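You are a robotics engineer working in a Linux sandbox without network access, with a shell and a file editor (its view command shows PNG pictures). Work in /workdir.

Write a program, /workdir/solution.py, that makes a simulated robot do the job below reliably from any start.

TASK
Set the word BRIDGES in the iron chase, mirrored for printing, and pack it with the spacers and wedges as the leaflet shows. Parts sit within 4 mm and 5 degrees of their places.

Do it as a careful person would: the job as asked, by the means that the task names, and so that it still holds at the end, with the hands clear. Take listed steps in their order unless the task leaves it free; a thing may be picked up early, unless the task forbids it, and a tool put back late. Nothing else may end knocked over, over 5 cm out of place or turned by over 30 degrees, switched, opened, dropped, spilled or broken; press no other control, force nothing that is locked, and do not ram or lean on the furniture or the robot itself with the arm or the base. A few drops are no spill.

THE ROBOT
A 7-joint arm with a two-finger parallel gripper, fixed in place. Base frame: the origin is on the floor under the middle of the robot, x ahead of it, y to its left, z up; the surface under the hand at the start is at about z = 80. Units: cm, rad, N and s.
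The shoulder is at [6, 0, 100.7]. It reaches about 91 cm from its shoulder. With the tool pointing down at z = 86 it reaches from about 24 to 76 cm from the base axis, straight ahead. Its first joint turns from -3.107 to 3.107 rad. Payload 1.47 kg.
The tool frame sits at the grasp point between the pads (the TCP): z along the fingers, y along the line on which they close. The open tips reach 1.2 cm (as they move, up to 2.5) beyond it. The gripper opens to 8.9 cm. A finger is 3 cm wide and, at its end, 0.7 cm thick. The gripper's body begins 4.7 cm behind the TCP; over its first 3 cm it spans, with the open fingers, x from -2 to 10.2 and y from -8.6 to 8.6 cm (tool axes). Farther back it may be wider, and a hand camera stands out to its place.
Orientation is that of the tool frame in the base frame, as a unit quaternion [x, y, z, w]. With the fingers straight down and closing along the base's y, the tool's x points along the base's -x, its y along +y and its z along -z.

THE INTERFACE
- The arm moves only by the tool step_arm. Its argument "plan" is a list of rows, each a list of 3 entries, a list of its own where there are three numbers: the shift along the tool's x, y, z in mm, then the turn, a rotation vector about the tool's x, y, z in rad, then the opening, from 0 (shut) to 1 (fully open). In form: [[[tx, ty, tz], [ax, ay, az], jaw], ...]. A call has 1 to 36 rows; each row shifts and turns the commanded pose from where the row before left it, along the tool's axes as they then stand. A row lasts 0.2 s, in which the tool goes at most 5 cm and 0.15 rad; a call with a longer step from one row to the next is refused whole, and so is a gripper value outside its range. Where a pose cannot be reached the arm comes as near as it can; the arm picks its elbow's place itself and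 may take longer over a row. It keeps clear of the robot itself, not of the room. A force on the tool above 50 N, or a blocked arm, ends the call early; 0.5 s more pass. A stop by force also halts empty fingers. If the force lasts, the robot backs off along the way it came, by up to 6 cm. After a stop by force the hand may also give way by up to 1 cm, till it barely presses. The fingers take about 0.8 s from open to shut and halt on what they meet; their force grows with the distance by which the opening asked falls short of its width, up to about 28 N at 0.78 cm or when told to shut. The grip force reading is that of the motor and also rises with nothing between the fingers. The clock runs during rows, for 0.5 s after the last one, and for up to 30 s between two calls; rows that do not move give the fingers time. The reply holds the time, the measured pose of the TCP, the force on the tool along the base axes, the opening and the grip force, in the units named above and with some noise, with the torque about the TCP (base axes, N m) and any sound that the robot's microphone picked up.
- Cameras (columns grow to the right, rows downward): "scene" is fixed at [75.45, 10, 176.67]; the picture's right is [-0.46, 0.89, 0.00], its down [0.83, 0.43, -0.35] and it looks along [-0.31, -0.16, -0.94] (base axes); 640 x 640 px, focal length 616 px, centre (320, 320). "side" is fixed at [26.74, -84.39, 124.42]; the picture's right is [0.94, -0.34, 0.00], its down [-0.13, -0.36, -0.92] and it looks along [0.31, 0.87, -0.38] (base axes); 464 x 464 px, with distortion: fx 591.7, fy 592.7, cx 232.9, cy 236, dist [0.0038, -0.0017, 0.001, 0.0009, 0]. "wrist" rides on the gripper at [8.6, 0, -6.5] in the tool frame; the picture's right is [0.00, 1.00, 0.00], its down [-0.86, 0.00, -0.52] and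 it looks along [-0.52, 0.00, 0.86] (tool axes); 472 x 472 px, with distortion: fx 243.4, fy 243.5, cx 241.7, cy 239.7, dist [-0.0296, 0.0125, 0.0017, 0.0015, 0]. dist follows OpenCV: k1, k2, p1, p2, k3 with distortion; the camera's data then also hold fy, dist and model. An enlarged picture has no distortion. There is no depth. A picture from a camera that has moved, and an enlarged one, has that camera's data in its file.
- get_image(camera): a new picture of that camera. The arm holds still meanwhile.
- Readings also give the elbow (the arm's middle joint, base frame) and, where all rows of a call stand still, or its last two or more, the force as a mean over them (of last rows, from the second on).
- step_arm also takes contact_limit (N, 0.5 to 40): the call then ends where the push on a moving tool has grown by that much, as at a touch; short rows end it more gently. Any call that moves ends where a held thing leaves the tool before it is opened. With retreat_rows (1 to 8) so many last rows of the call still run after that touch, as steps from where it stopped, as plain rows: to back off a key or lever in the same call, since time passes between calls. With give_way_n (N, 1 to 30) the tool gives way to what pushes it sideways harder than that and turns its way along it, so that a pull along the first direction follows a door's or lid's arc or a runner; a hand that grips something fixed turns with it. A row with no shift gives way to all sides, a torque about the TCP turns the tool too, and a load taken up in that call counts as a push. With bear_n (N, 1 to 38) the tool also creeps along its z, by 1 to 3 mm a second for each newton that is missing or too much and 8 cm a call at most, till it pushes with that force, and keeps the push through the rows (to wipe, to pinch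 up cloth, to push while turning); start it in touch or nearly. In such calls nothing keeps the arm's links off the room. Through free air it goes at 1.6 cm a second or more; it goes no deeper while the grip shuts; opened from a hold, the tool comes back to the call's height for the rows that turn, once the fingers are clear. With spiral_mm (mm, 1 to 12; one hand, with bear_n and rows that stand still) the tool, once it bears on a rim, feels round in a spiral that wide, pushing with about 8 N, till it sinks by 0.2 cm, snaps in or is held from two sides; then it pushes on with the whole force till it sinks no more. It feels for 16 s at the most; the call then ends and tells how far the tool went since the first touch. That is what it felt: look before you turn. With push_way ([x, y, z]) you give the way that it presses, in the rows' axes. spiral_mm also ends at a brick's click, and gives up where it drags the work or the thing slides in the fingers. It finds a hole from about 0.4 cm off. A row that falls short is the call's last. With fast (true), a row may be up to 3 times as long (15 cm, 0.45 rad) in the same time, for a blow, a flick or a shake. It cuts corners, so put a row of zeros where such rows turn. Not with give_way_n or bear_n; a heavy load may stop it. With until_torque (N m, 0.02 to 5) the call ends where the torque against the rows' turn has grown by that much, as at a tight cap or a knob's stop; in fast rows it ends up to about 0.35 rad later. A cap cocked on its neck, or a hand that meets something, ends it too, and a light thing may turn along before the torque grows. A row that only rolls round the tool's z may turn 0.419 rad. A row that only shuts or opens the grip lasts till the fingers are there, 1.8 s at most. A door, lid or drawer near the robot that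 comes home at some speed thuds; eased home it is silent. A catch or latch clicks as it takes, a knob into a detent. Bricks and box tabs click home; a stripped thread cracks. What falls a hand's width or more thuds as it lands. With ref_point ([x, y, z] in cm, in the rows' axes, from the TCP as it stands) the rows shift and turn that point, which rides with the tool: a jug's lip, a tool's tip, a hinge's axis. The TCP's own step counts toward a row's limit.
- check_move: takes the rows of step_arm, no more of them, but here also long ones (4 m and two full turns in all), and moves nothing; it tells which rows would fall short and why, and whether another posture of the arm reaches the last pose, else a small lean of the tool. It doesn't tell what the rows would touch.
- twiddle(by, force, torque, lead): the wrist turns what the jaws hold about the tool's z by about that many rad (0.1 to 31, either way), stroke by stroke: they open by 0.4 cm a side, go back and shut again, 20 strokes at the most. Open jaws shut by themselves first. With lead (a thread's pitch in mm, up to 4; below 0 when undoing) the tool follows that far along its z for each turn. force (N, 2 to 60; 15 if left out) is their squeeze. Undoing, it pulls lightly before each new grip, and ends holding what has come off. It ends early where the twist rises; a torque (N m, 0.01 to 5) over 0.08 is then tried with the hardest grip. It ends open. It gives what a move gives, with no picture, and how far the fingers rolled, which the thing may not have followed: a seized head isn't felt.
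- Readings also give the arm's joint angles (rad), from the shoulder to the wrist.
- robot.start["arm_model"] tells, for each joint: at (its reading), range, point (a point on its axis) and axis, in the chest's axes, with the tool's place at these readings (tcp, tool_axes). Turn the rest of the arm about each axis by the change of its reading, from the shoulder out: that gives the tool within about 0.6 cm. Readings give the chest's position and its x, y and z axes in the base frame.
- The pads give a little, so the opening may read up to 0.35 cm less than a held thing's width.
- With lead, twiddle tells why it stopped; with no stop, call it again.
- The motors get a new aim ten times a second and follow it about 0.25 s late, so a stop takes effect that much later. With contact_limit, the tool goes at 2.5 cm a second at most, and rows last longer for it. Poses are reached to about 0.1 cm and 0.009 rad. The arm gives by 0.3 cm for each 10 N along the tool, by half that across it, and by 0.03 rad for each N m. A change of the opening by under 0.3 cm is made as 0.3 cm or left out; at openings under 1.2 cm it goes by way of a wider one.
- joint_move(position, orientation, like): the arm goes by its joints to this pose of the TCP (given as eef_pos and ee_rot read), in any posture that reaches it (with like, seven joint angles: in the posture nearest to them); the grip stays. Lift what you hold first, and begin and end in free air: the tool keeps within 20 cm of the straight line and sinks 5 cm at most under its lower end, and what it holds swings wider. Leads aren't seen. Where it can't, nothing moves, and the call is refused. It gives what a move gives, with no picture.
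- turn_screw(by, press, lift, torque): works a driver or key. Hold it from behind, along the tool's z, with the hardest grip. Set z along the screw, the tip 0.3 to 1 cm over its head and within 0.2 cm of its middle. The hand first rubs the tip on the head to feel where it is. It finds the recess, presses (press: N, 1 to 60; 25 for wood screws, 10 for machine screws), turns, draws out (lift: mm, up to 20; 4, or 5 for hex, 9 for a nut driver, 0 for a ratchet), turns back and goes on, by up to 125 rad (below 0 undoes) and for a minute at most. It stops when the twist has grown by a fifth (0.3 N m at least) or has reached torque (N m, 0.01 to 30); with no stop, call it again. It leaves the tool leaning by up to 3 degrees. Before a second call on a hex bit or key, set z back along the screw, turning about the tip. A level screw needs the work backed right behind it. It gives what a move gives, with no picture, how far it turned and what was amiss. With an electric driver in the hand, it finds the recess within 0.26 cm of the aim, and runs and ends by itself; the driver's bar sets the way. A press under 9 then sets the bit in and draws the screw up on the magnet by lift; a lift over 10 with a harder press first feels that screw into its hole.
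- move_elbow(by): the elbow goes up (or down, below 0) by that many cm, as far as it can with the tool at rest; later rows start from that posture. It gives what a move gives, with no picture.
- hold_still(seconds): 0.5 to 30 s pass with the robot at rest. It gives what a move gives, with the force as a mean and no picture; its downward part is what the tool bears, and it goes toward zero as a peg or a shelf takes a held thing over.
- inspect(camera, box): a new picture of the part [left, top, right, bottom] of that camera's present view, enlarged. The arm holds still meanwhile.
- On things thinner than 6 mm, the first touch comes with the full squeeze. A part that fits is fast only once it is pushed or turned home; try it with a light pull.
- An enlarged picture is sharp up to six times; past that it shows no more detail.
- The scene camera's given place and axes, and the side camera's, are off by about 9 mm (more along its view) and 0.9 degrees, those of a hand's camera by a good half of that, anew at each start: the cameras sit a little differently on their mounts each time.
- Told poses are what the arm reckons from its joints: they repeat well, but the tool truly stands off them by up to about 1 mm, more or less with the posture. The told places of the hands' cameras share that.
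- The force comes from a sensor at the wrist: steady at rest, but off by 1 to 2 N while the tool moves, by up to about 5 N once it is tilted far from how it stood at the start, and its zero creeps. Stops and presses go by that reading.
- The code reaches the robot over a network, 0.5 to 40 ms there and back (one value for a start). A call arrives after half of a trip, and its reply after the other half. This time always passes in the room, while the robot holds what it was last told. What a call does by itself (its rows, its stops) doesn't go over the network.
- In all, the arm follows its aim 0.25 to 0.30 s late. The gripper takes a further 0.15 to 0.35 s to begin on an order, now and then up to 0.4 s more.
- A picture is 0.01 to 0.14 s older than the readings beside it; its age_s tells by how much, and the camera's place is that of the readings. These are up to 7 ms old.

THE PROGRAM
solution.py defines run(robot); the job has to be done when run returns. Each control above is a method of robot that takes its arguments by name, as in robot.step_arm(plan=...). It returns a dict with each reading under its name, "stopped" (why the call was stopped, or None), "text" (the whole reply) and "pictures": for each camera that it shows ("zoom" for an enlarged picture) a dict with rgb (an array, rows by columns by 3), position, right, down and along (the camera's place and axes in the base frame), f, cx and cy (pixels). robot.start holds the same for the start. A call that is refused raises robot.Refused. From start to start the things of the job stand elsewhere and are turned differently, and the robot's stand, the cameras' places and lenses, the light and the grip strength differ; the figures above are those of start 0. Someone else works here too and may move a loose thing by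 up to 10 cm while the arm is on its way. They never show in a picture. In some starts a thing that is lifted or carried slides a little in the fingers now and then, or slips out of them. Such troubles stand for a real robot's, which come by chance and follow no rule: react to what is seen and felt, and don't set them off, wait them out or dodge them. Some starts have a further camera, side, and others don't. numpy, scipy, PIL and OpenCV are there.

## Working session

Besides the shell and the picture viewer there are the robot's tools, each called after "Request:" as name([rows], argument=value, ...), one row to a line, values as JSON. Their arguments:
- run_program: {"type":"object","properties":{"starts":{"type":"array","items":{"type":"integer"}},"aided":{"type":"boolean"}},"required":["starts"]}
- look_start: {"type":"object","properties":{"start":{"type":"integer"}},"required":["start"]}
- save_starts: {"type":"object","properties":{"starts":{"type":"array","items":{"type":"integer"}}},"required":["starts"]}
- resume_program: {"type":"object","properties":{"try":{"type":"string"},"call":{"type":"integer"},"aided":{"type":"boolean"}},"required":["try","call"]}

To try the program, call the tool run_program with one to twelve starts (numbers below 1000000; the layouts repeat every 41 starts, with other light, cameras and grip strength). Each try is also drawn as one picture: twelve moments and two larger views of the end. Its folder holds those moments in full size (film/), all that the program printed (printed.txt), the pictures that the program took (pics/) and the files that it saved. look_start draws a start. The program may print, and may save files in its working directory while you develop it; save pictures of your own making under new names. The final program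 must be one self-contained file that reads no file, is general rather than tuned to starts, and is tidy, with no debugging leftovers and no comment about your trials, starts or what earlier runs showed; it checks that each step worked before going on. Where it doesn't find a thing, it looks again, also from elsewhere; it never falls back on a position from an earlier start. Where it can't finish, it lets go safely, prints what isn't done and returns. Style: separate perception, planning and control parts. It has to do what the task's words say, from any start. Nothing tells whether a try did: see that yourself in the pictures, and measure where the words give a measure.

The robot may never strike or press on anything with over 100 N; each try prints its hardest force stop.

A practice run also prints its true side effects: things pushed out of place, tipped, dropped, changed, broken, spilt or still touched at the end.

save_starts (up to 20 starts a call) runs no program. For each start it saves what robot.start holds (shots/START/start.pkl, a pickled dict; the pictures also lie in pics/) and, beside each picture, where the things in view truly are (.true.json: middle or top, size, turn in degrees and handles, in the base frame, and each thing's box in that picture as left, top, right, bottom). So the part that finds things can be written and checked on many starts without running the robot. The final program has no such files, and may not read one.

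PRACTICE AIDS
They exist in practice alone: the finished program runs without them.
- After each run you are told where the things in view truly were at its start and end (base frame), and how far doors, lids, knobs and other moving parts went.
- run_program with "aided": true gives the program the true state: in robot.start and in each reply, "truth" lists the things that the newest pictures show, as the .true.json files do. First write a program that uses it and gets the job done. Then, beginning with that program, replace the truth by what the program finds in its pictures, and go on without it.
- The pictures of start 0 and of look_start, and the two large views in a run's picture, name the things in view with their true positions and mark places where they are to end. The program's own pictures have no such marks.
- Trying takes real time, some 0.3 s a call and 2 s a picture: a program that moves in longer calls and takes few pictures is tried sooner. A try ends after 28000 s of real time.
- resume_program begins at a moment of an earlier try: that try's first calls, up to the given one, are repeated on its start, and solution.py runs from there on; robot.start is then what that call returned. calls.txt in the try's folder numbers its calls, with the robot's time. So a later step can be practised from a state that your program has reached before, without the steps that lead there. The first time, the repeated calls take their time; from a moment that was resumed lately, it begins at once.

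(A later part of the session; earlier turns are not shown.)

```bash
cd /workdir && cat src/planning.py
```

```text
from detect import *
# ======================================================================================
# Planning
# ======================================================================================

SHOULDER, LONGEST_REACH, WIDEST_HEADING = np.array([6.0, 0.0, 100.7]), 61.0, 2.6
JOINT = 0.02    # the gap that is aimed at between neighbours in the chase


@dataclass(eq=False)
class Slot:
    """A part's place in the chase and its way in, both in the chase's frame (x to the right, y away)."""
    name: str
    shape: Shape
    place: np.ndarray
    entry: tuple = (0, 0)       # where it is lowered, from its place
    dip: float = 0.3            # how far over the floor its lowest edge is while it slides
    slide: tuple = (0, 0, 0)    # the way in which it slides up to its neighbour
    tilt: float = 0.0           # how far its leading end hangs down till then
    drop: float = 0.0           # how far over the floor it is let go

    def error(self, part, chase):
        """How a part is shifted and turned from its place."""
        variants = [part, part.turned()] if part.shape.symmetric else [part]
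        turns = [rotvec_of((inverse(chase.pose) @ v.pose)[:3, :3] @ self.place[:3, :3].T) for v in variants]
        return carry(inverse(chase.pose), part.centre) - self.shape.centre(self.place), min(turns, key=np.linalg.norm)

    def is_filled_by(self, part, chase):
        shift, turn = self.error(part, chase)
        return (np.abs(shift) < [0.27, 0.22, 0.25]).all() and np.linalg.norm(turn) < 0.06

    def is_near(self, part, chase):
        """Whether pushing, or pressing a wedge, will bring a part into its place."""
        shift, turn = self.error(part, chase)
        if self.shape.kind == 'wedge':
            return (np.abs(shift) < [0.27, 0.3, 0.8]).all() and np.linalg.norm(turn) < 0.15
        return (shift > [-1.3, -2.6, -0.3]).all() and (shift < 0.3).all() and (np.abs(turn) < [0.08, 0.08, 0.3]).all()

    def on_way_in(self, height, offset):
        """The part's pose at the entry, with its lowest edge at a height over the floor."""
        end = self.place[:3, 3] + np.array(self.slide) * self.shape.size[0] / 2
        return shifted(turned_about(self.place, end, np.cross(Z, self.slide) * self.tilt), [*np.add(self.entry, offset), height])

    def allows(self, planned, hold):
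        """Whether a hold is still close enough to the planned one to set the part with it."""
        change = inverse(planned) @ hold
        sideways = 1.5 if self.shape is LONG_SPACER else 0.5 if self.shape.kind == 'wedge' else 0.25
        return abs(change[0, 3]) < sideways and -0.5 < change[2, 3] < 0.2 and np.linalg.norm(rotvec_of(change[:3, :3])) < 0.1


def layout():
    """The slots in the leaflet's order.  The word runs from right to left, as its print is its mirror image."""
    right, far = np.array(CHASE_ROOM) / 2
    spacer, wedge = LONG_SPACER.size[1], LONG_WEDGE.size[1]
    row = far - spacer - LETTER_LENGTH / 2 - 2 * JOINT
    beside, endwise = {'entry': (-0.6, -1.2), 'slide': X}, {'dip': 0.45, 'slide': X, 'tilt': 0.05}

    def place(x, y, yaw=0.0):
        return make_pose((x, y, CHASE_FLOOR), spin(Z * yaw))

    slots, edge = [Slot('far spacer', LONG_SPACER, place(0, far - spacer / 2 - JOINT), (-0.5, -1.8), **endwise)], right
    for letter in LETTERS:
        edge -= JOINT + letter.size[0]
        slots.append(Slot(letter.name, letter, place(edge + letter.size[0] / 2, row), **beside))
    near = row - (LETTER_LENGTH + spacer) / 2 - JOINT
    return slots + [
        Slot('short spacer', SHORT_SPACER, place(edge - JOINT - spacer / 2, row, np.pi / 2), **beside),
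        Slot('near spacer', LONG_SPACER, place(0, near), (-0.5, -1.3), drop=0.45, **endwise),
        Slot('long wedge', LONG_WEDGE, place(0, wedge / 2 - far + 3 * JOINT)),
        Slot('short wedge', SHORT_WEDGE, place(wedge / 2 - right + 4 * JOINT, row, np.pi / 2), (0, 0.45), 1.25, -Y, 0.2)]


def assign(slots, scene):
    """For each slot the nearest part of its shape that no earlier slot has taken, or None."""
    free, chosen = list(scene.parts), {}
    for slot in slots:
        chosen[slot] = min((part for part in free if part.shape is slot.shape), default=None,
                           key=lambda part: np.linalg.norm(slot.error(part, scene.bench.chase)[0]))
        free = [part for part in free if part is not chosen[slot]]
    return chosen


def stretch(tools):
    """How far the arm has to stretch for tool poses, less what it can."""
    fingers = tools[..., :3, 2]
    arm = tools[..., :3, 3] - 24.7 * fingers - SHOULDER
    along = (arm * fingers).sum(-1)
    return np.hypot(along, np.linalg.norm(arm - along[..., None] * fingers, axis=-1) - 7.6) - LONGEST_REACH


def strain(tools):
    """The stretch, but infinite where the wrist cannot roll so far."""
    fingers, side, place = tools[..., :3, 2], tools[..., :3, 0], tools[..., :3, 3]
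    level = side[..., :2] + fingers[..., :2] * (side[..., 2] / (1 - fingers[..., 2] + 1e-9))[..., None]
    roll = wrap(np.arctan2(level[..., 1], level[..., 0]) - np.arctan2(place[..., 1], place[..., 0]))
    return np.where(np.abs(roll) < WIDEST_HEADING, stretch(tools), np.inf)


def lean_of(tools):
    return np.arccos(np.clip(-tools[..., 2, 2], -1, 1))


def routes(start, goal, body, obstacles, level):
    """Free ways between two stances, shortest first.  On a long way the body keeps over a level."""
    def via(stance, height, back):
        rise = max(height - body.placed(pose_of(stance)).lowest(), 0)
        return stance + np.r_[-np.clip(stance[0] - 38, 0, back), 0, rise, 0, 0, 0]

    def margin(stance):
        return min(body.clearances(pose_of(stance), obstacles, 1.0)[0] - 0.05, 0.8)

    def free(a, b, least):
        tools = np.array([pose_of(s) for s in between(a, b, 1.2, 0.08)])
        return stretch(tools).max() < 1.5 and body.clearances(tools, obstacles, 1.0).min() > least

    first, last = margin(start), margin(goal)
    if np.linalg.norm((goal - start) * [1, 1, 0, 10, 10, 10]) < 6 and free(start, goal, min(first, last)):
        yield [goal]
    for rise, back in sorted(itertools.product((0, 2.5, 6, 12, 20, 27), (0, 6, 13, 22)), key=sum):
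        a, b = via(start, level + rise, back), via(goal, level + rise, back)
        if free(start, a, first) and free(b, goal, last) and free(a, b, 0.75):
            yield [a, b, goal]


def viewpoints(point, way, distance, headings, mount, now, body, obstacles, blockers):
    """Stances from which the camera sees a point along about a way, the best first."""
    outward, tools, costs = unit([*point[:2], 0]), [], []
    for give, extra, heading, angle in itertools.product((0, 0.1, 0.2, 0.35, 0.55, 0.8), (0, 2, 5, 10, 16), headings,
                                                         (0.25, 0.42)):
        ray, upright = unit(unit(way) + give * outward), pointing(heading)
        axes = swing(upright @ [-np.sin(angle), 0, np.cos(angle)], ray) @ upright
        tools.append(make_pose(point - (distance + extra) * ray - axes @ mount[:3, 3], axes))
        costs.append(6 * give + 0.15 * extra + 0.4 * abs(heading - now[3]) + lean_of(tools[-1]) + 3 * angle)
    tools, costs = np.array(tools), np.array(costs)
    usable = (strain(tools) < 0) & (np.hypot(*tools[:, :2, 3].T) > 28) & (lean_of(tools) < 0.9)
    for tool in tools[usable][np.argsort(costs[usable])]:
        if body.clearances(tool, obstacles, 2)[0] > 1.5 and not blockers.hide(carry(tool, mount[:3, 3]), point[None])[0]:
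            yield stance_of(tool)


@dataclass
class Grip:
    hold: np.ndarray        # the tool's pose in the part's frame
    width: float
    opening: float = 0.0
    merit: float = 0.0
    turned: bool = False    # whether that frame is the one after half a turn of a symmetric part


def hold_at(tip, closing, fingers, width):
    """The tool pose that has the middle of the fingertips at tip."""
    return make_pose(tip - fingers * tip_reach(width), np.array([np.cross(closing, fingers), closing, fingers]).T)


def way_out(tools):
    """The steepest way up that keeps the pads in their planes."""
    closing = tools[..., :3, 1]
    return unit(Z - closing * closing[..., 2:])


def workable(part, pose, holds, width, merits, scene):
    """Those of the holds, all of one width, that the hand can take where the part lies."""
    tools = pose @ holds
    keep = (strain(tools) < 0) & (lean_of(tools) < 1.1)
    holds, tools, merits = holds[keep], tools[keep], merits[keep]
    obstacles, grips = scene.obstacles(part), []
    above = tools + make_pose(1.5 * way_out(tools)) - np.eye(4)
    pinching = finger_boxes(width).clearances(tools, obstacles, 0.45)
    body = (palm_boxes(width + 1.2) + wrist_boxes()).clearances(tools, obstacles + part.boxes, 1.5)
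    for play in (0.6, 0.3):
        fingers = finger_boxes(width + 2 * play)
        room = np.min([pinching, fingers.clearances(tools, obstacles, 0.45), fingers.clearances(above, obstacles, 0.45)], 0)
        total = merits + 5 * np.minimum(room, play) + body - lean_of(tools) - 0.3 * np.maximum(strain(tools) + 3, 0)
        grips += [Grip(holds[i], width, width + 2 * play, total[i]) for i in np.flatnonzero((room > 0.1) & (body > 0.4))]
    return grips


def setting_grips(part, slot, scene):
    """Grips with which a part goes straight into its slot, the best first.

    The fingertips stay over the chase's wall.  Beside a neighbour, the part juts out of the fingers towards it.
    """
    turn, shape = slot.place[:3, :3].T, part.shape
    across, along = np.abs(turn.T @ np.ptp(np.reshape(shape.handle, (3, 2)), axis=1))[:2]
    if shape.kind == 'wedge':
        options = [(Y, along, 0, 2.6)] + [(X, across, 0, 2.6)] * (shape is SHORT_WEDGE)
    elif shape is LONG_SPACER:
        options = [(Y, along, offset, 0.9) for offset in (0, -2, 2, -4, 4)]
    else:
        options = [(Y, along, across / 2 - 0.25 - FINGER_HALF_WIDTH, 1.15 if shape.kind == 'letter' else 1.08)]
    grips = []
    for (closing, width, offset, height), sign in itertools.product(options, (1, -1)):
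        hold = hold_at(turn @ [offset, 0, height], sign * turn @ closing, -Z, width)
        tool = scene.bench.chase.pose @ slot.place @ hold
        room = (palm_boxes(width + 0.5) + wrist_boxes()).clearances(tool, scene.obstacles(part), 1)[0]
        if room > 0.5 and strain(tool) < 0:
            for turned, pose in enumerate([part.pose, part.turned().pose][:1 + shape.symmetric]):
                roll = abs(stance_of(pose @ hold)[3] - stance_of(tool)[3])
                found = workable(part, pose, hold[None], width, np.array([room - 0.25 * abs(offset) - 0.1 * roll]), scene)
                grips += [replace(grip, turned=bool(turned)) for grip in found]
    return sorted(grips, key=lambda grip: -grip.merit)


def loose_grips(part, scene):
    """All grips on a part where it lies: across any pair of faces, leaning along the pads by any angle."""
    span = np.reshape(part.shape.handle, (3, 2))
    middle, sizes, grips = span.mean(1), np.ptp(span, axis=1), []
    for axis in range(2 if part.shape.kind != 'spacer' else 3):
        closing, width = np.eye(3)[axis], sizes[axis]
        if width > WIDEST_GAP - 2 or abs(part.pose[2, axis]) > 0.75:
            continue
        face = grid(*[0 if i == axis else np.arange(0.05, size, 0.1) - size / 2 for i, size in enumerate(sizes)])
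        offsets = np.arange(-3, 4) * max(0.4, (sizes.max() / 2 - 3) / 3)
        holds, merits = [], []
        for fingers in spin(closing * np.radians(np.arange(0, 360, 7.5))[:, None]) @ (Y if axis == 2 else -Z):
            if part.pose[2, :3] @ fingers < -0.45:
                side = np.cross(closing, fingers)
                for offset in offsets:
                    covered = (face @ fingers)[np.abs(face @ side - offset) < FINGER_HALF_WIDTH]
                    for depth in covered.min() + np.arange(0.5, 2.3, 0.25) if len(covered) else ():
                        area = 0.01 * (covered < depth).sum()
                        if area > 0.5:
                            tip = middle + offset * side + depth * fingers
                            holds += [hold_at(tip, sign * closing, fingers, width) for sign in (1, -1)]
                            merits += [1.5 * np.log(min(area, 2.5)) - 0.25 * abs(offset)] * 2
        holds, merits = np.reshape(holds, (-1, 4, 4)), np.array(merits)
        clear = finger_boxes(width + 0.1).clearances(holds, part.shape.boxes, 0.1) > 0
        grips += workable(part, part.pose, holds[clear], width, merits[clear], scene)
    return sorted(grips, key=lambda grip: -grip.merit)


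def attitudes_for(part):
    """The attitudes in which to put a part down, each with its worth: upright, on a side, or as it lies."""
    up = part.pose[2, :3]
    resting = np.eye(3)[np.argmax(np.abs(up))] * np.sign(up[np.argmax(np.abs(up))])
    ups = [(Z, 20)] + [(-Z, 20)] * (part.shape.kind == 'spacer')
    if resting[2] < -0.5:
        ups += [(way, 10) for way in (X, -X, Y, -Y)]
    elif resting[2] < 0.5:
        ups.append((resting, 0))
    return [(swing(way, Z) if way[2] > -0.5 else spin(X * np.pi), worth) for way, worth in ups]


def landings(part, grips):
    """Grips, each with a pose over the origin in which it can let the part go on a level top, the best first."""
    shape, found, cache = part.shape, [], {}
    steepest = 0.18 if min(shape.size[:2]) < 0.6 * shape.size[2] else 0.31
    for grip in grips:
        key = (*np.round(grip.hold[:3, 1], 2), grip.opening)
        if key not in cache:
            poses, worths = [], []
            for (attitude, worth), slant in itertools.product(attitudes_for(part), (0, 0.09, -0.09, 0.17, -0.17, 0.3, -0.3)):
                if abs(slant) < steepest and (shape.radius < 3 or not slant or abs(grip.hold[0, 1]) > 0.9):
                    pose = make_pose(rotation=attitude @ spin(slant * grip.hold[:3, 1]))
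                    poses.append(shifted(pose, -Z * shape.boxes.placed(pose).lowest() - shape.centre(pose) * [1, 1, 0]))
                    worths.append(worth - 6 * abs(slant))
            corners = [boxes.corners().reshape(-1, 3) for boxes in (
                finger_boxes(grip.width) + finger_boxes(grip.opening), palm_boxes(grip.opening) + wrist_boxes())]
            cache[key] = np.array(poses), np.array(worths), corners
        poses, worths, corners = cache[key]
        tools = poses @ grip.hold
        fingers, body = ((points @ tools[:, 2, :3].T).min(0) + tools[:, 2, 3] for points in corners)
        totals = grip.merit + worths + 5 * np.minimum(fingers, 0.4) + np.minimum(body, 1.2) - lean_of(tools)
        found += [(totals[i], grip, poses[i]) for i in np.flatnonzero((fingers > 0.12) & (body > 0.4) & (lean_of(tools) < 1.15))]
    return [(grip, pose) for _, grip, pose in sorted(found, key=lambda row: -row[0])]


def rests(part, grip, landing, scene):
    """Poses like the landing on free spots of the board, or of the table just before it, the best first."""
    board = scene.bench.board
    spots = np.concatenate([grid(np.arange(-30, 31, 2.5), np.arange(-7, 8, 2), BOARD.size[2]),
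                            grid(np.arange(-28, 29, 4), -14.5, 0)])
    turns = spin(Z * np.arange(12)[:, None] * np.pi / 6)
    poses = (board.pose @ make_pose(spots[:, None], turns) @ landing).reshape(-1, 4, 4)
    corners = part.shape.boxes.placed(inverse(board.pose) @ poses).corners().reshape(len(poses), -1, 3)
    on_board = corners[..., 2].min(1) > BOARD.size[2] / 2
    borne = np.where(on_board, (np.abs(corners[..., :2]) < np.array(BOARD.size[:2]) / 2 - 0.3).all(axis=(1, 2)),
                     corners[..., 1].min(1) > -17.5)
    tools = poses @ grip.hold
    upright = make_pose(poses[:, :3, 3] + 3.5 * Z, pointing(0))
    keep = borne & (strain(tools) < -1) & (strain(upright) < -3)
    poses, tools, on_board = poses[keep], tools[keep], on_board[keep]
    obstacles = scene.obstacles(part)
    footprint = Boxes.spanning(np.c_[np.transpose([f(part.shape.boxes.placed(landing).corners(), axis=(0, 1))
                                                   for f in (np.min, np.max)])])
    room = footprint.clearances(poses @ inverse(landing) @ make_pose(0.01 * Z), boxes_of(
        scene.others(part) + [scene.bench.chase]) + scene.clutter + scene.bench.leaflet.boxes.grown(4), 4.0)
    wrists = tools[:, :3, 3] - 24.7 * tools[:, :3, 2]
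    costs = (0.03 * np.linalg.norm(poses[:, :2, 3] - part.centre[:2], axis=1) - room + 1.5 * ~on_board
             + 0.1 * np.abs(np.hypot(*wrists[:, :2].T) - 52) + 0.2 * np.abs(wrap(np.arctan2(tools[:, 1, 0], tools[:, 0, 0]))))
    hand = hand_boxes(grip.opening)
    for i in [i for i in np.argsort(costs) if room[i] > 1.6][:300]:
        littered = not on_board[i] and (part.shape.boxes.placed(poses[i]).distances(scene.litter) < 2).sum() > 20
        gaps = hand.placed(tools[i]).gaps(obstacles, 1)
        if not littered and gaps[:6].min() > 0.1 and gaps[6:].min() > 0.35:
            yield poses[i]


def staging_grips(part, scene):
    """Grips with which a part can be put down on a free spot, upright if possible, the best first."""
    tried = []
    for grip, landing in landings(part, loose_grips(part, scene)):
        if not any(np.allclose(landing @ grip.hold * [1, 1, 1, 0], other, atol=0.05) for other in tried):
            tried.append(landing @ grip.hold * [1, 1, 1, 0])
            if next(rests(part, grip, landing, scene), None) is not None:
                yield grip
            if len(tried) > 25:
                return


def squared(tool, planned):
    """A tool pose moved to where it is wanted, with the planned fingers' direction."""
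    return make_pose(tool[:3, 3], swing(tool[:3, 2], planned[:3, 2]) @ tool[:3, :3])


def pinched(part, tool, grip):
    """A part's pose once the pads have squared and centred it."""
    closing = part.pose[:3, :3] @ grip.hold[:3, 1]
    handle = carry(part.pose, np.reshape(part.shape.handle, (3, 2)).mean(1))
    pose = turned_about(part.pose, handle, rotvec_of(swing(closing, tool[:3, 1])))
    return shifted(pose, tool[:3, 1] * (tool[:3, 1] @ (tool[:3, 3] - handle)))


def settled(part):
    """A part's pose once it has sunk onto its nearest face."""
    axis = np.argmax(np.abs(part.pose[2, :3]))
    up = part.pose[:3, axis] * np.sign(part.pose[2, axis])
    corners = part.boxes.corners().reshape(-1, 3)
    pose = turned_about(part.pose, corners[np.argmin(corners[:, 2])], rotvec_of(swing(up, Z)))
    return righted(Thing(part.shape, pose)).pose


def pushing_spot(part, way, scene):
    """Where the shut fingertips start a push along a way in the chase's frame, and how far that is from the part."""
    chase = scene.bench.chase.pose
    corners = part.shape.boxes.placed(inverse(chase) @ part.pose).corners().reshape(-1, 3)
    middle, run_up = corners.mean(0), 0.95 if way[1] else 0.4
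    spot = middle + way * ((corners @ way).min() - middle @ way - (0.82 if way[1] else FINGER_HALF_WIDTH) - run_up)
    clear_of_walls = (np.abs(spot[:2]) + [FINGER_HALF_WIDTH, 1.45] < np.array(CHASE_ROOM) / 2 - 0.3).all()
    low = clear_of_walls and part.shape is LONG_SPACER
    return carry(chase, [*spot[:2], CHASE_FLOOR + (0.4 if low else 1.2)]), run_up
```

```bash
cd /workdir && cat src/detect.py
```

```text
from vision import *
DIRECTIONS = 8
REACHES = [0.3, 0.25, 0.2, 0.15, 0.1, 0.08]
SURE, LIKELY, DOUBTFUL = 0.6, 0.35, 0.2     # matches


def direction_maps(tones):
    """How clearly an edge of each direction passes within a pixel."""
    tones = cv2.GaussianBlur(tones, (0, 0), 0.7)
    level = cv2.blur(tones[..., 0], (7, 7))[..., None] + 25
    gx, gy = (cv2.Sobel(tones, -1, *order) / (4 * level) for order in ((1, 0), (0, 1)))
    cosine, sine, power = (gy * gy - gx * gx).sum(2), -2 * (gx * gy).sum(2), (gx * gx + gy * gy).sum(2) + 1e-9
    clear = power / (power + 0.04 ** 2 + 0.7 * cv2.blur(power, (7, 7)))
    maps = [clear * np.maximum((cosine * np.cos(a) + sine * np.sin(a)) / power, 0) ** 2
            for a in (2 * np.pi * k / DIRECTIONS for k in range(DIRECTIONS))]
    return np.array([0.7 * cv2.dilate(m, np.ones((3, 3), np.uint8)) + 0.7 * m for m in np.float32(maps)])


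class Patch:
    """The surroundings of a point in one view, resampled to cell cm a pixel."""

    def __init__(self, view, point, radius, cell):
        self.view, self.point, self.cell, self.half = view, point, cell, int(radius / cell) + 2
        self.middle, self.zoom = view.project(point), view.scale(point) * cell
        self.rgb = self.cut(view.rgb) / view.lens.white

    def cut(self, image):
        fine = int(np.ceil(self.zoom))
        side = 2 * self.half + 1
        corner = self.middle - self.zoom * (self.half + 0.5 - 0.5 / fine)
        warp = np.c_[np.eye(2) * self.zoom / fine, corner]
        cut = cv2.warpAffine(image, warp, (side * fine,) * 2, flags=cv2.INTER_LINEAR | cv2.WARP_INVERSE_MAP,
                             borderMode=cv2.BORDER_REPLICATE)
        return cv2.resize(cut, (side, side), interpolation=cv2.INTER_AREA)

    def pixels(self, points):
        return (self.view.project(points) - self.middle) / self.zoom + self.half

    def cells(self, points):
        column, row = np.moveaxis(np.clip(np.rint(self.pixels(points)), 0, 2 * self.half).astype(np.int32), -1, 0)
        return row * (2 * self.half + 1) + column

    def colours(self):
        return colour_maps(self.rgb, self.cell)

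    def gains(self):
        """What a mark of each direction and colour gains at each pixel; nothing where the view is blind."""
        maps = np.r_[direction_maps(self.cut(self.view.tones)) - 0.3, self.colours() - 0.8]
        return (maps * (self.cut(self.view.clear) > 0.99)).astype(np.float32)


def attitudes(shape, cell, upset):
    """Rotations in which a shape may rest: upright, or (upset) leaning, lying and upside down."""
    rests = [np.zeros(3)]
    if upset:
        rests = [way * np.pi / 2 for way in (X, -X)][:1 if shape.symmetric else 2]
        if shape.radius < 3:
            rests += [Y * np.pi / 2, -Y * np.pi / 2, X * np.pi]
            rests += [lean * np.array([np.cos(a), np.sin(a), 0])
                      for lean in (0.25, 0.52) for a in np.arange(8) * np.pi / 4]
        else:
            rests += [X * 0.45, -X * 0.45, Y * 0.8 / shape.radius, -Y * 0.8 / shape.radius]
    turn = np.pi if shape.symmetric and not upset else 2 * np.pi
    yaws = np.linspace(0, turn, int(turn * shape.radius / (3 * cell)) + 1, endpoint=False)
    return np.array([spin(Z * yaw) @ rest for rest in spin(rests) for yaw in yaws])


def search(shape, rotations, places, span, patches, keep):
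    """The likeliest poses of a shape that rests at the height of one of the places, its middle within span of it."""
    marks = shape.marks[::max(1, len(shape.marks.points) // 110)]
    share = shape.marks.weights.sum() / marks.weights.sum()
    lows = (shape.boxes.corners().reshape(-1, 3) @ rotations[:, 2].T).min(0)
    feet = -np.c_[rotations[:, :2, 2] * shape.size[2] / 2, lows]
    poses = make_pose(places[:, None] + feet, rotations).reshape(-1, 4, 4)
    turns = poses[:, :3, :3].transpose(0, 2, 1)
    points, ways = marks.points @ turns + poses[:, None, :3, 3], marks.ways @ turns
    steps = np.arange(-span, span + 1e-6, 2 * patches[0][0].cell)
    shifts, scores = grid(steps, steps, 0), 0
    for patch, gains in patches:
        towards = np.einsum('hij,hi->hj', poses[:, :3, :3], unit(patch.view.eye[:3, 3] - poses[:, :3, 3]))
        facing = np.einsum('mki,hi->hmk', marks.normals, towards).max(2)
        weights = np.float32(marks.weights * (facing > np.where(marks.colours < 0, 0.03, 0.25)))
        way = patch.pixels(points + 0.01 * ways) - patch.pixels(points)
        direction = np.rint(np.arctan2(way[..., 1], way[..., 0]) / np.pi * DIRECTIONS).astype(np.int32) % DIRECTIONS
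        cells = np.where(marks.colours < 0, direction, DIRECTIONS + marks.colours) * gains[0].size + patch.cells(points)
        moves = patch.cells(patch.point + shifts) - patch.cells(patch.point)
        table = gains.ravel()
        scores = scores + np.array([np.einsum('hm,hm->h', table.take(cells + move, mode='clip'), weights)
                                    for move in moves])
    best = []
    for _ in range(keep):
        shift, which = np.unravel_index(np.argmax(scores), scores.shape)
        best.append(Thing(shape, shifted(poses[which], shifts[shift]), 0, scores[shift, which] * share / len(patches)))
        scores[:, np.einsum('hij,ij->h', poses[:, :3, :3], poses[which, :3, :3]) > 2.85] = -np.inf
    return best


def best_views(views, point, radius, count, blockers):
    """The views that show most of the surroundings of a point."""
    ring = point + grid([-radius, 0, radius], [-radius, 0, radius], 0)
    shares = np.array([view.shows(ring, blockers).mean() if view.frames(point) else 0 for view in views])
    order = np.argsort(-shares - 1e-3 * np.array([view.scale(point) for view in views]))
    return [views[i] for i in order[:count] if shares[i] > 0.4]


def judge(thing, views, blockers, tolerance=0.06):
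    """Sets how well the pictures bear a thing out: as a share (match) and as a sum (evidence)."""
    sums = np.zeros((2, 2))
    for view in views:
        seen, marks = showing(view, thing, blockers)
        edges, faces = marks[seen & (marks.colours < 0)], marks[seen & (marks.colours >= 0)]
        if len(edges.points) > 5:
            slack = max(tolerance * view.scale(thing.centre), 0.9)
            _, offsets, strength = view.edges_near(edges, 1.7 * slack)
            sums[0] += edges.weights @ (strength * np.exp(-0.5 * (offsets / slack) ** 2)), edges.weights.sum()
        if len(faces.points):
            patch = Patch(view, thing.centre, 1.3 * thing.shape.radius + 1.5, max(tolerance, 0.08))
            colours = patch.colours().reshape(GREEN + 1, -1)
            sums[1] += faces.weights @ colours[faces.colours, patch.cells(faces.points)], faces.weights.sum()
    edge_share, colour_share = sums[:, 0] / np.maximum(sums[:, 1], 3)
    thing.match = edge_share * colour_share
    thing.evidence = (sums[:, 0] - [0.3, 0.8] * sums[:, 1]).sum() / max(len(views), 1)
    return thing


def refine(thing, views, blockers, doubt=1.0):
    """Fits a thing in all six ways, starting doubt times a search step off at most, and judges it."""
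    lean = 0.25 * doubt * np.array([1, 2.5 / max(thing.shape.radius, 2.5)])
    reaches = REACHES[0 if doubt > 0.5 else 2:]
    return judge(fit(thing, views, reaches, [0.5, 0.5, 0.4 * doubt, *lean, 0.15], blockers), views, blockers)


def levelled(thing, views, blockers, bench, doubt):
    """A thing that lies nearly flat, fitted as lying quite flat on what is under it; else None."""
    axis = np.argmax(np.abs(thing.pose[2, :3]))
    up = thing.pose[:3, axis] * np.sign(thing.pose[2, axis])
    flat = Thing(thing.shape, turned_about(thing.pose, thing.centre, rotvec_of(swing(up, Z))))
    sink = min((flat.boxes.lowest() - level for level in bench.levels(thing.centre, thing.shape.radius)), key=abs)
    if up[2] < 0.98 or abs(sink) > 0.6:
        return None
    flat.pose = shifted(flat.pose, -Z * sink)
    spread = np.r_[np.where(np.arange(3) == axis, 0.04, 0.5), np.where(np.arange(3) == axis, 0.15, 0)]
    return judge(fit(flat, views, REACHES[0 if doubt > 0.5 else 2:], spread, blockers), views, blockers)


def track(thing, views, blockers, bench, doubt=0.4):
    """Fits a thing anew.  It is taken to lie flat unless the views speak against that."""
    free = refine(thing, views, blockers, doubt)
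    flats = [levelled(start, views, blockers, bench, doubt) for start in (thing, free)]
    return max([free, *filter(None, flats)], key=lambda t: t.match - 0.06 * (t is free))


class Plan:
    """Lays views onto level planes over an area of the table."""
    CELL = 0.2

    def __init__(self, views, middle, half_size, table, blockers):
        self.corner = np.array(middle[:2]) - half_size
        self.shape = tuple(int(2 * half / self.CELL) for half in half_size)
        self.views, self.table, self.clear = views, table, [view.clear * view.clear_of(blockers) for view in views]

    def total(self, images, height):
        """The sum of images, one for each view, on the plane at a height over the table."""
        total = np.zeros(self.shape + images[0].shape[2:], np.float32)
        for image, view in zip(images, self.views):
            plane = np.c_[Y * self.CELL, X * self.CELL, np.r_[self.corner, self.table + height] - view.eye[:3, 3]]
            warp = np.c_[view.focal * X, view.focal * Y, [*view.centre, 1]] @ view.eye[:3, :3].T @ plane
            frame = grid([0, view.size[0]], [0, view.size[1]], 1) @ np.linalg.inv(warp).T
            frame = frame[:, :2] / np.maximum(frame[:, 2:], 1e-6)
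            (left, top), (right, bottom) = np.clip([frame.min(0), frame.max(0)], 0, self.shape[::-1]).astype(int)
            if right > left and bottom > top:
                part = total[top:bottom, left:right]
                part += cv2.warpPerspective(image, warp @ [[1, 0, left], [0, 1, top], Z], part.shape[1::-1],
                                            flags=cv2.INTER_LINEAR | cv2.WARP_INVERSE_MAP)
        return total

    def points(self, where, heights):
        rows, columns = np.nonzero(where)
        return np.c_[self.corner + self.CELL * np.c_[rows, columns], self.table + np.broadcast_to(heights, self.shape)[where]]

    def coloured(self, colour, height):
        """Points at a height that most views show in a colour."""
        images = [np.dstack([view.colours()[colour] * clear, clear]) for view, clear in zip(self.views, self.clear)]
        votes, count = cv2.split(self.total(images, height))
        return self.points(votes > 0.5 * np.maximum(count, 1), height)

    def raised(self, grain, heights, fewest, shading):
        """Points where the views agree about details of a grain (cm) far better at a height than on the table."""
        details = [self.detail(view, clear, grain, shading) for view, clear in zip(self.views, self.clear)]
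        result, best = np.zeros(self.shape), np.maximum(self.agreement(details, 0, grain)[0] + 0.25, 0.5)
        for height in heights:
            agreement, count = self.agreement(details, height, grain)
            better = (agreement > best) & (count > fewest - 0.5)
            result[better], best[better] = height, agreement[better]
        return self.points(ndimage.binary_opening(result > 0, np.ones((3, 3))), result)

    def detail(self, view, clear, grain, shading):
        """Local contrast in brightness (weighted by shading) and hue, its square, and where the view is clear."""
        blur = grain * view.focal / (view.eye[2, 3] - self.table)
        fine, coarse = (cv2.GaussianBlur(view.tones, (0, 0), k * blur)[..., ::2] for k in (1, 2.7))
        detail = (fine - coarse) * np.float32([shading, 1]) / (coarse[..., :1] + 25)
        power = cv2.GaussianBlur((detail ** 2).sum(2), (0, 0), 2.7 * blur)
        detail *= (clear / np.sqrt(power + (0.005 + 0.007 * shading) ** 2))[..., None]
        return np.dstack([detail, (detail ** 2).sum(2), clear])

    def agreement(self, details, height, grain):
        first, second, squares, count = cv2.split(self.total(details, height))
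        shared, possible = first ** 2 + second ** 2 - squares, np.maximum(count - 1, 0) * (squares + 0.15 * count) + 1e-3
        shared, possible = (cv2.GaussianBlur(m, (0, 0), 3.5 * grain / self.CELL) for m in (shared, possible))
        return shared / possible, count


def tiles(points, spacing, fewest):
    """The middles of the squares of a grid that hold at least so many of the points."""
    if not len(points):
        return points
    squares, which, counts = np.unique(np.rint(points[:, :2] / spacing), axis=0, return_inverse=True, return_counts=True)
    return np.c_[squares * spacing, np.bincount(which.ravel(), points[:, 2]) / counts][counts >= fewest]


def apart_from(points, boxes, distance):
    return points[boxes.distances(points).min(1, initial=np.inf) > distance] if len(points) else points


def proposals(shapes, spots, views, bench, blockers, upset, tries):
    """Fitted and judged poses of shapes of about one size, from a search round each spot."""
    radius = max(shape.radius for shape in shapes)
    cell = search_cell(shapes[0])
    rotations = {shape: np.concatenate([attitudes(shape, cell, u) for u in {False, upset}]) for shape in shapes}
    rough = {shape: [] for shape in shapes}
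    for spot in spots:
        chosen = best_views(views, spot, min(radius, 4), 3 if upset else 4, blockers)
        patches = [Patch(view, spot, 1.1 * radius + 24 * cell, cell) for view in chosen]
        patches = [(patch, patch.gains()) for patch in patches]
        places = grid(*spot[:2], bench.levels(spot, radius))
        for shape in shapes if patches else ():
            rough[shape] += search(shape, rotations[shape], places, 12 * cell, patches, 2 + upset)
    found = []
    for things in rough.values():
        kept = []
        for thing in sorted(things, key=lambda t: -t.evidence):
            if len(kept) < tries and not any(alike(thing, other, 0.5, 0.25) for other in kept):
                kept.append(thing)
        found += [refine(thing, best_views(views, thing.centre, min(radius, 4), 5, blockers), blockers) for thing in kept]
    return found


def search_cell(shape):
    return 0.1 if shape.radius < 3 else 0.16


def alike(a, b, distance, angle):
    return (np.linalg.norm(a.centre - b.centre) < distance
            and np.linalg.norm(rotvec_of(a.pose[:3, :3].T @ b.pose[:3, :3])) < angle)


def choose(things, wanted, taken, least):
    """The best things that are among the wanted shapes and overlap neither each other nor the taken boxes."""
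    wanted, chosen = list(wanted), []
    for thing in sorted(things, key=lambda t: -t.evidence):
        if thing.shape in wanted and thing.match > least and thing.boxes.gaps(taken, 0).min() > -0.35:
            wanted.remove(thing.shape)
            chosen.append(thing)
            taken = taken + thing.boxes
    return chosen


def without(shapes, things):
    shapes = list(shapes)
    for thing in things:
        shapes.remove(thing.shape)
    return shapes


def boxes_of(things):
    return sum((thing.boxes for thing in things), Boxes())


def solids_of(things):
    return sum((thing.solid for thing in things), Boxes())


def righted(thing):
    """A spacer is the same upside down: gives it the pose in which its z points up."""
    if thing.shape.kind == 'spacer' and thing.pose[2, 2] < -0.5:
        thing.pose = thing.pose @ make_pose(Z * thing.shape.size[2], spin(X * np.pi))
    return thing


def recognise(part, letters, views, scene):
    """What close views show at a part's place: the part, or one of the letters that it may be mistaken for."""
    blockers = scene.blockers(part)
    rivals = [refine(thing, views, blockers) for thing in (part, part.turned())[:2 - part.shape.symmetric]]
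    shapes = {part.shape, *letters} if part.shape.kind == 'letter' else {part.shape}
    for upset in (False, True):
        sure = max(rival.match for rival in rivals) > SURE and (part.pose[2, 2] > 0.7 or not upset)
        if not (sure and (upset or len(shapes) == 1)):
            rivals += proposals(list(shapes), [part.centre], views, scene.bench, blockers, upset, 5 if upset else 2)
    return righted(track(max(rivals, key=lambda thing: thing.evidence), views, blockers, scene.bench))


def fit_held(part, view):
    """A part between the pads can only have slid along them and turned about the line on which they close."""
    closing = np.abs(part.pose[:3, :3].T @ view.tool[:3, 1]) > 0.7
    near = judge(fit(part, [view], [0.15, 0.1], np.r_[0.06 * ~closing, 0.01 * closing]), [view], Boxes())
    far = judge(fit(part, [view], [0.7, 0.5, 0.35, 0.25, 0.15, 0.1], np.r_[0.5 * ~closing, 0.15 * closing]), [view], Boxes())
    return far if far.match > near.match + 0.08 else near


def find_parts(wanted, views, plan, bench, known):
    """The wanted shapes that the views show, and the raised points that nothing accounts for."""
    raised = plan.raised(0.11, np.arange(0.25, 5.6, 0.25), 3, 1.0)
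    seeds = {'letter': raised, 'spacer': np.concatenate([plan.coloured(RED, h) for h in (1.4, 3.0)]),
             'wedge': np.concatenate([plan.coloured(BRASS, h) for h in (1.4, 3.0, 5.0)])}
    found = []
    for upset, least in ((False, SURE), (True, LIKELY)):
        for group in ([LONG_WEDGE], [SHORT_WEDGE], [LONG_SPACER], [SHORT_SPACER], LETTERS):
            missing = without(wanted, found)
            shapes = [shape for shape in group if shape in missing]
            if shapes:
                taken = boxes_of(known + found)
                points = apart_from(seeds[shapes[0].kind], taken + bench.boxes if group is LETTERS else taken, 0.8)
                spots = tiles(points, 24 * search_cell(shapes[0]), 6)
                things = proposals(shapes, spots, views, bench, bench.solid + solids_of(known + found), upset, 14 if upset else 6)
                found += map(righted, choose(things, missing, taken + bench.boxes, least))
    return found, apart_from(raised, boxes_of(known + found) + bench.boxes, 1.0)


def find_clutter(views, bench, parts):
    """Boxes round whatever else stands tall near the board."""
    plan = Plan(views, bench.chase.centre, (28, 58), bench.table, bench.leaflet.solid)
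    points = plan.raised(0.25, np.arange(0.5, 13, 0.5), 4, 0.3)
    points = apart_from(points[points[:, 2] > bench.table + 3], bench.leaflet.boxes, 2.5)
    known = boxes_of(parts + [bench.chase]).distances(points * [1, 1, 0] + Z * (bench.table + 2))
    tops = tiles(points[known.min(1, initial=np.inf) > 3], 2, 30)
    return Boxes.spanning(*[(x - 2.2, x + 2.2, y - 2.2, y + 2.2, bench.table, z + 2) for x, y, z in tops])


def find_large(shape, views, places, yaws, cell, blockers=Boxes()):
    """A large upright thing that stands near one of the places, turned by about one of the yaws."""
    middle = places.mean(0)
    patches = [Patch(view, middle, np.ptp(places, axis=0).max() + 2 * shape.radius, cell) for view in views]
    patches = [(patch, patch.gains()) for patch in patches]
    rough = [search(shape, spin([Z * yaw]), places, 0, patches, 1)[0] for yaw in yaws]
    reaches = cell * np.array([4, 3, 2, 1.5, 1, 0.6])
    fitted = [judge(fit(thing, views, reaches, [2, 2, 0.3, 0, 0, 0.08], blockers), views, blockers, cell)
              for thing in sorted(rough, key=lambda t: -t.evidence)[:3]]
    return max(fitted, key=lambda t: t.evidence)


def find_chase(views, board):
    places = carry(board.pose, grid(np.arange(-24, 24.1, 0.8), np.arange(-9, 9.1, 0.8), BOARD.size[2]))
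    return find_large(CHASE, views, places, yaw_of(board.pose) + np.arange(-0.6, 0.61, 0.075), 0.35)


def find_bench(views, table):
    """The board, the chase on it and the leaflet behind it, or None.  Their y axes point away from the robot."""
    green = Plan(views, (60, 0), (35, 70), table, Boxes()).coloured(GREEN, BOARD.size[2])
    if len(green) < 2000:
        return None
    places = np.median(green, axis=0) + grid(np.arange(-9, 9.1, 1.5), np.arange(-18, 18.1, 1.5), -BOARD.size[2])
    board = find_large(BOARD, views, places, -np.pi / 2 + np.arange(-0.5, 0.51, 0.05), 0.6)
    places = carry(board.pose, grid(np.arange(-15, 15.1), np.arange(6, 22.1), 0))
    leaflet = find_large(LEAFLET, views, places, yaw_of(board.pose) + np.arange(-0.3, 0.31, 0.05), 0.4)
    return Bench(find_chase(views, board), board, leaflet)


def calibrate(bench, views):
    """Fits the chase together with the camera's place on the hand, then the rest of the bench and the colour cast."""
    lens = views[0].lens
    bench.chase = fit(bench.chase, views, [1.5, 1.2, 1, 0.8, 0.6, 0.4, 0.3, 0.2, 0.12, 0.1], [1, 1, 0.7, 0, 0, 0.03],
                      lens_spread=[0.5] * 3 + [0.012] * 3)
    floor = carry(bench.chase.pose, grid([-6, 0, 6], [-2, 2], CHASE_FLOOR))
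    white = np.median(np.concatenate([sample(view.rgb, view.project(floor))[view.shows(floor)] for view in views]), 0)
    lens.white = np.float32(white / white.mean())
    judge(bench.chase, views, Boxes(), 0.1)
    table = bench.chase.pose[2, 3] - BOARD.size[2]
    for thing in (bench.board, bench.leaflet):
        thing.pose[2, 3] = table
        thing.pose = fit(thing, views, [1.6, 1.2, 0.8, 0.5, 0.3, 0.2], [1, 1, 0, 0, 0, 0.03], bench.chase.solid).pose


@dataclass
class Bench:
    """The things that stay: the table, the board, the chase and the leaflet."""
    chase: Thing
    board: Thing
    leaflet: Thing

    @property
    def table(self):
        return self.board.pose[2, 3]

    @property
    def boxes(self):
        top = Boxes.spanning((0, 200, -150, 150, self.table - 5, self.table))
        return top + boxes_of([self.chase, self.board, self.leaflet])

    @property
    def solid(self):
        return solids_of([self.chase, self.board, self.leaflet])

    def levels(self, spot, reach):
        """The heights on which a thing at a spot could rest."""
        levels = []
        for thing, half, level in ((self.chase, np.array(CHASE_ROOM) / 2, self.chase.pose[2, 3] + CHASE_FLOOR),
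                                   (self.board, np.array(BOARD.size[:2]) / 2, self.chase.pose[2, 3])):
            outside = (np.abs(carry(inverse(thing.pose), spot)[:2]) - half).max()
            if outside < 2:
                levels.append(level)
            if outside < -2 - reach * (thing is self.board):
                return levels
        return levels + [self.table]


@dataclass
class Scene:
    """What is believed to stand where."""
    bench: Bench = None
    parts: list = field(default_factory=list)
    clutter: Boxes = Boxes()
    litter: np.ndarray = field(default_factory=lambda: np.zeros((0, 3)))    # raised points that are no known thing

    def others(self, part):
        return [other for other in self.parts if other is not part]

    def obstacles(self, but=None):
        return self.clutter + (self.bench.boxes + boxes_of(self.others(but)) if self.bench else Boxes())

    def blockers(self, but=None):
        return self.bench.solid + solids_of(self.others(but)) if self.bench else Boxes()

    def blockers_at(self, point):
        """What could hide a point, leaving out the parts right at it."""
        far = [part for part in self.parts if part.boxes.distances(point[None]).min() > 2]
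        return self.bench.leaflet.solid + solids_of(far) if self.bench else Boxes()

    def in_chase(self, part, margin=0.0):
        offset = carry(inverse(self.bench.chase.pose), part.centre)
        return (np.abs(offset[:2]) < np.array(CHASE_ROOM) / 2 + margin).all()
```

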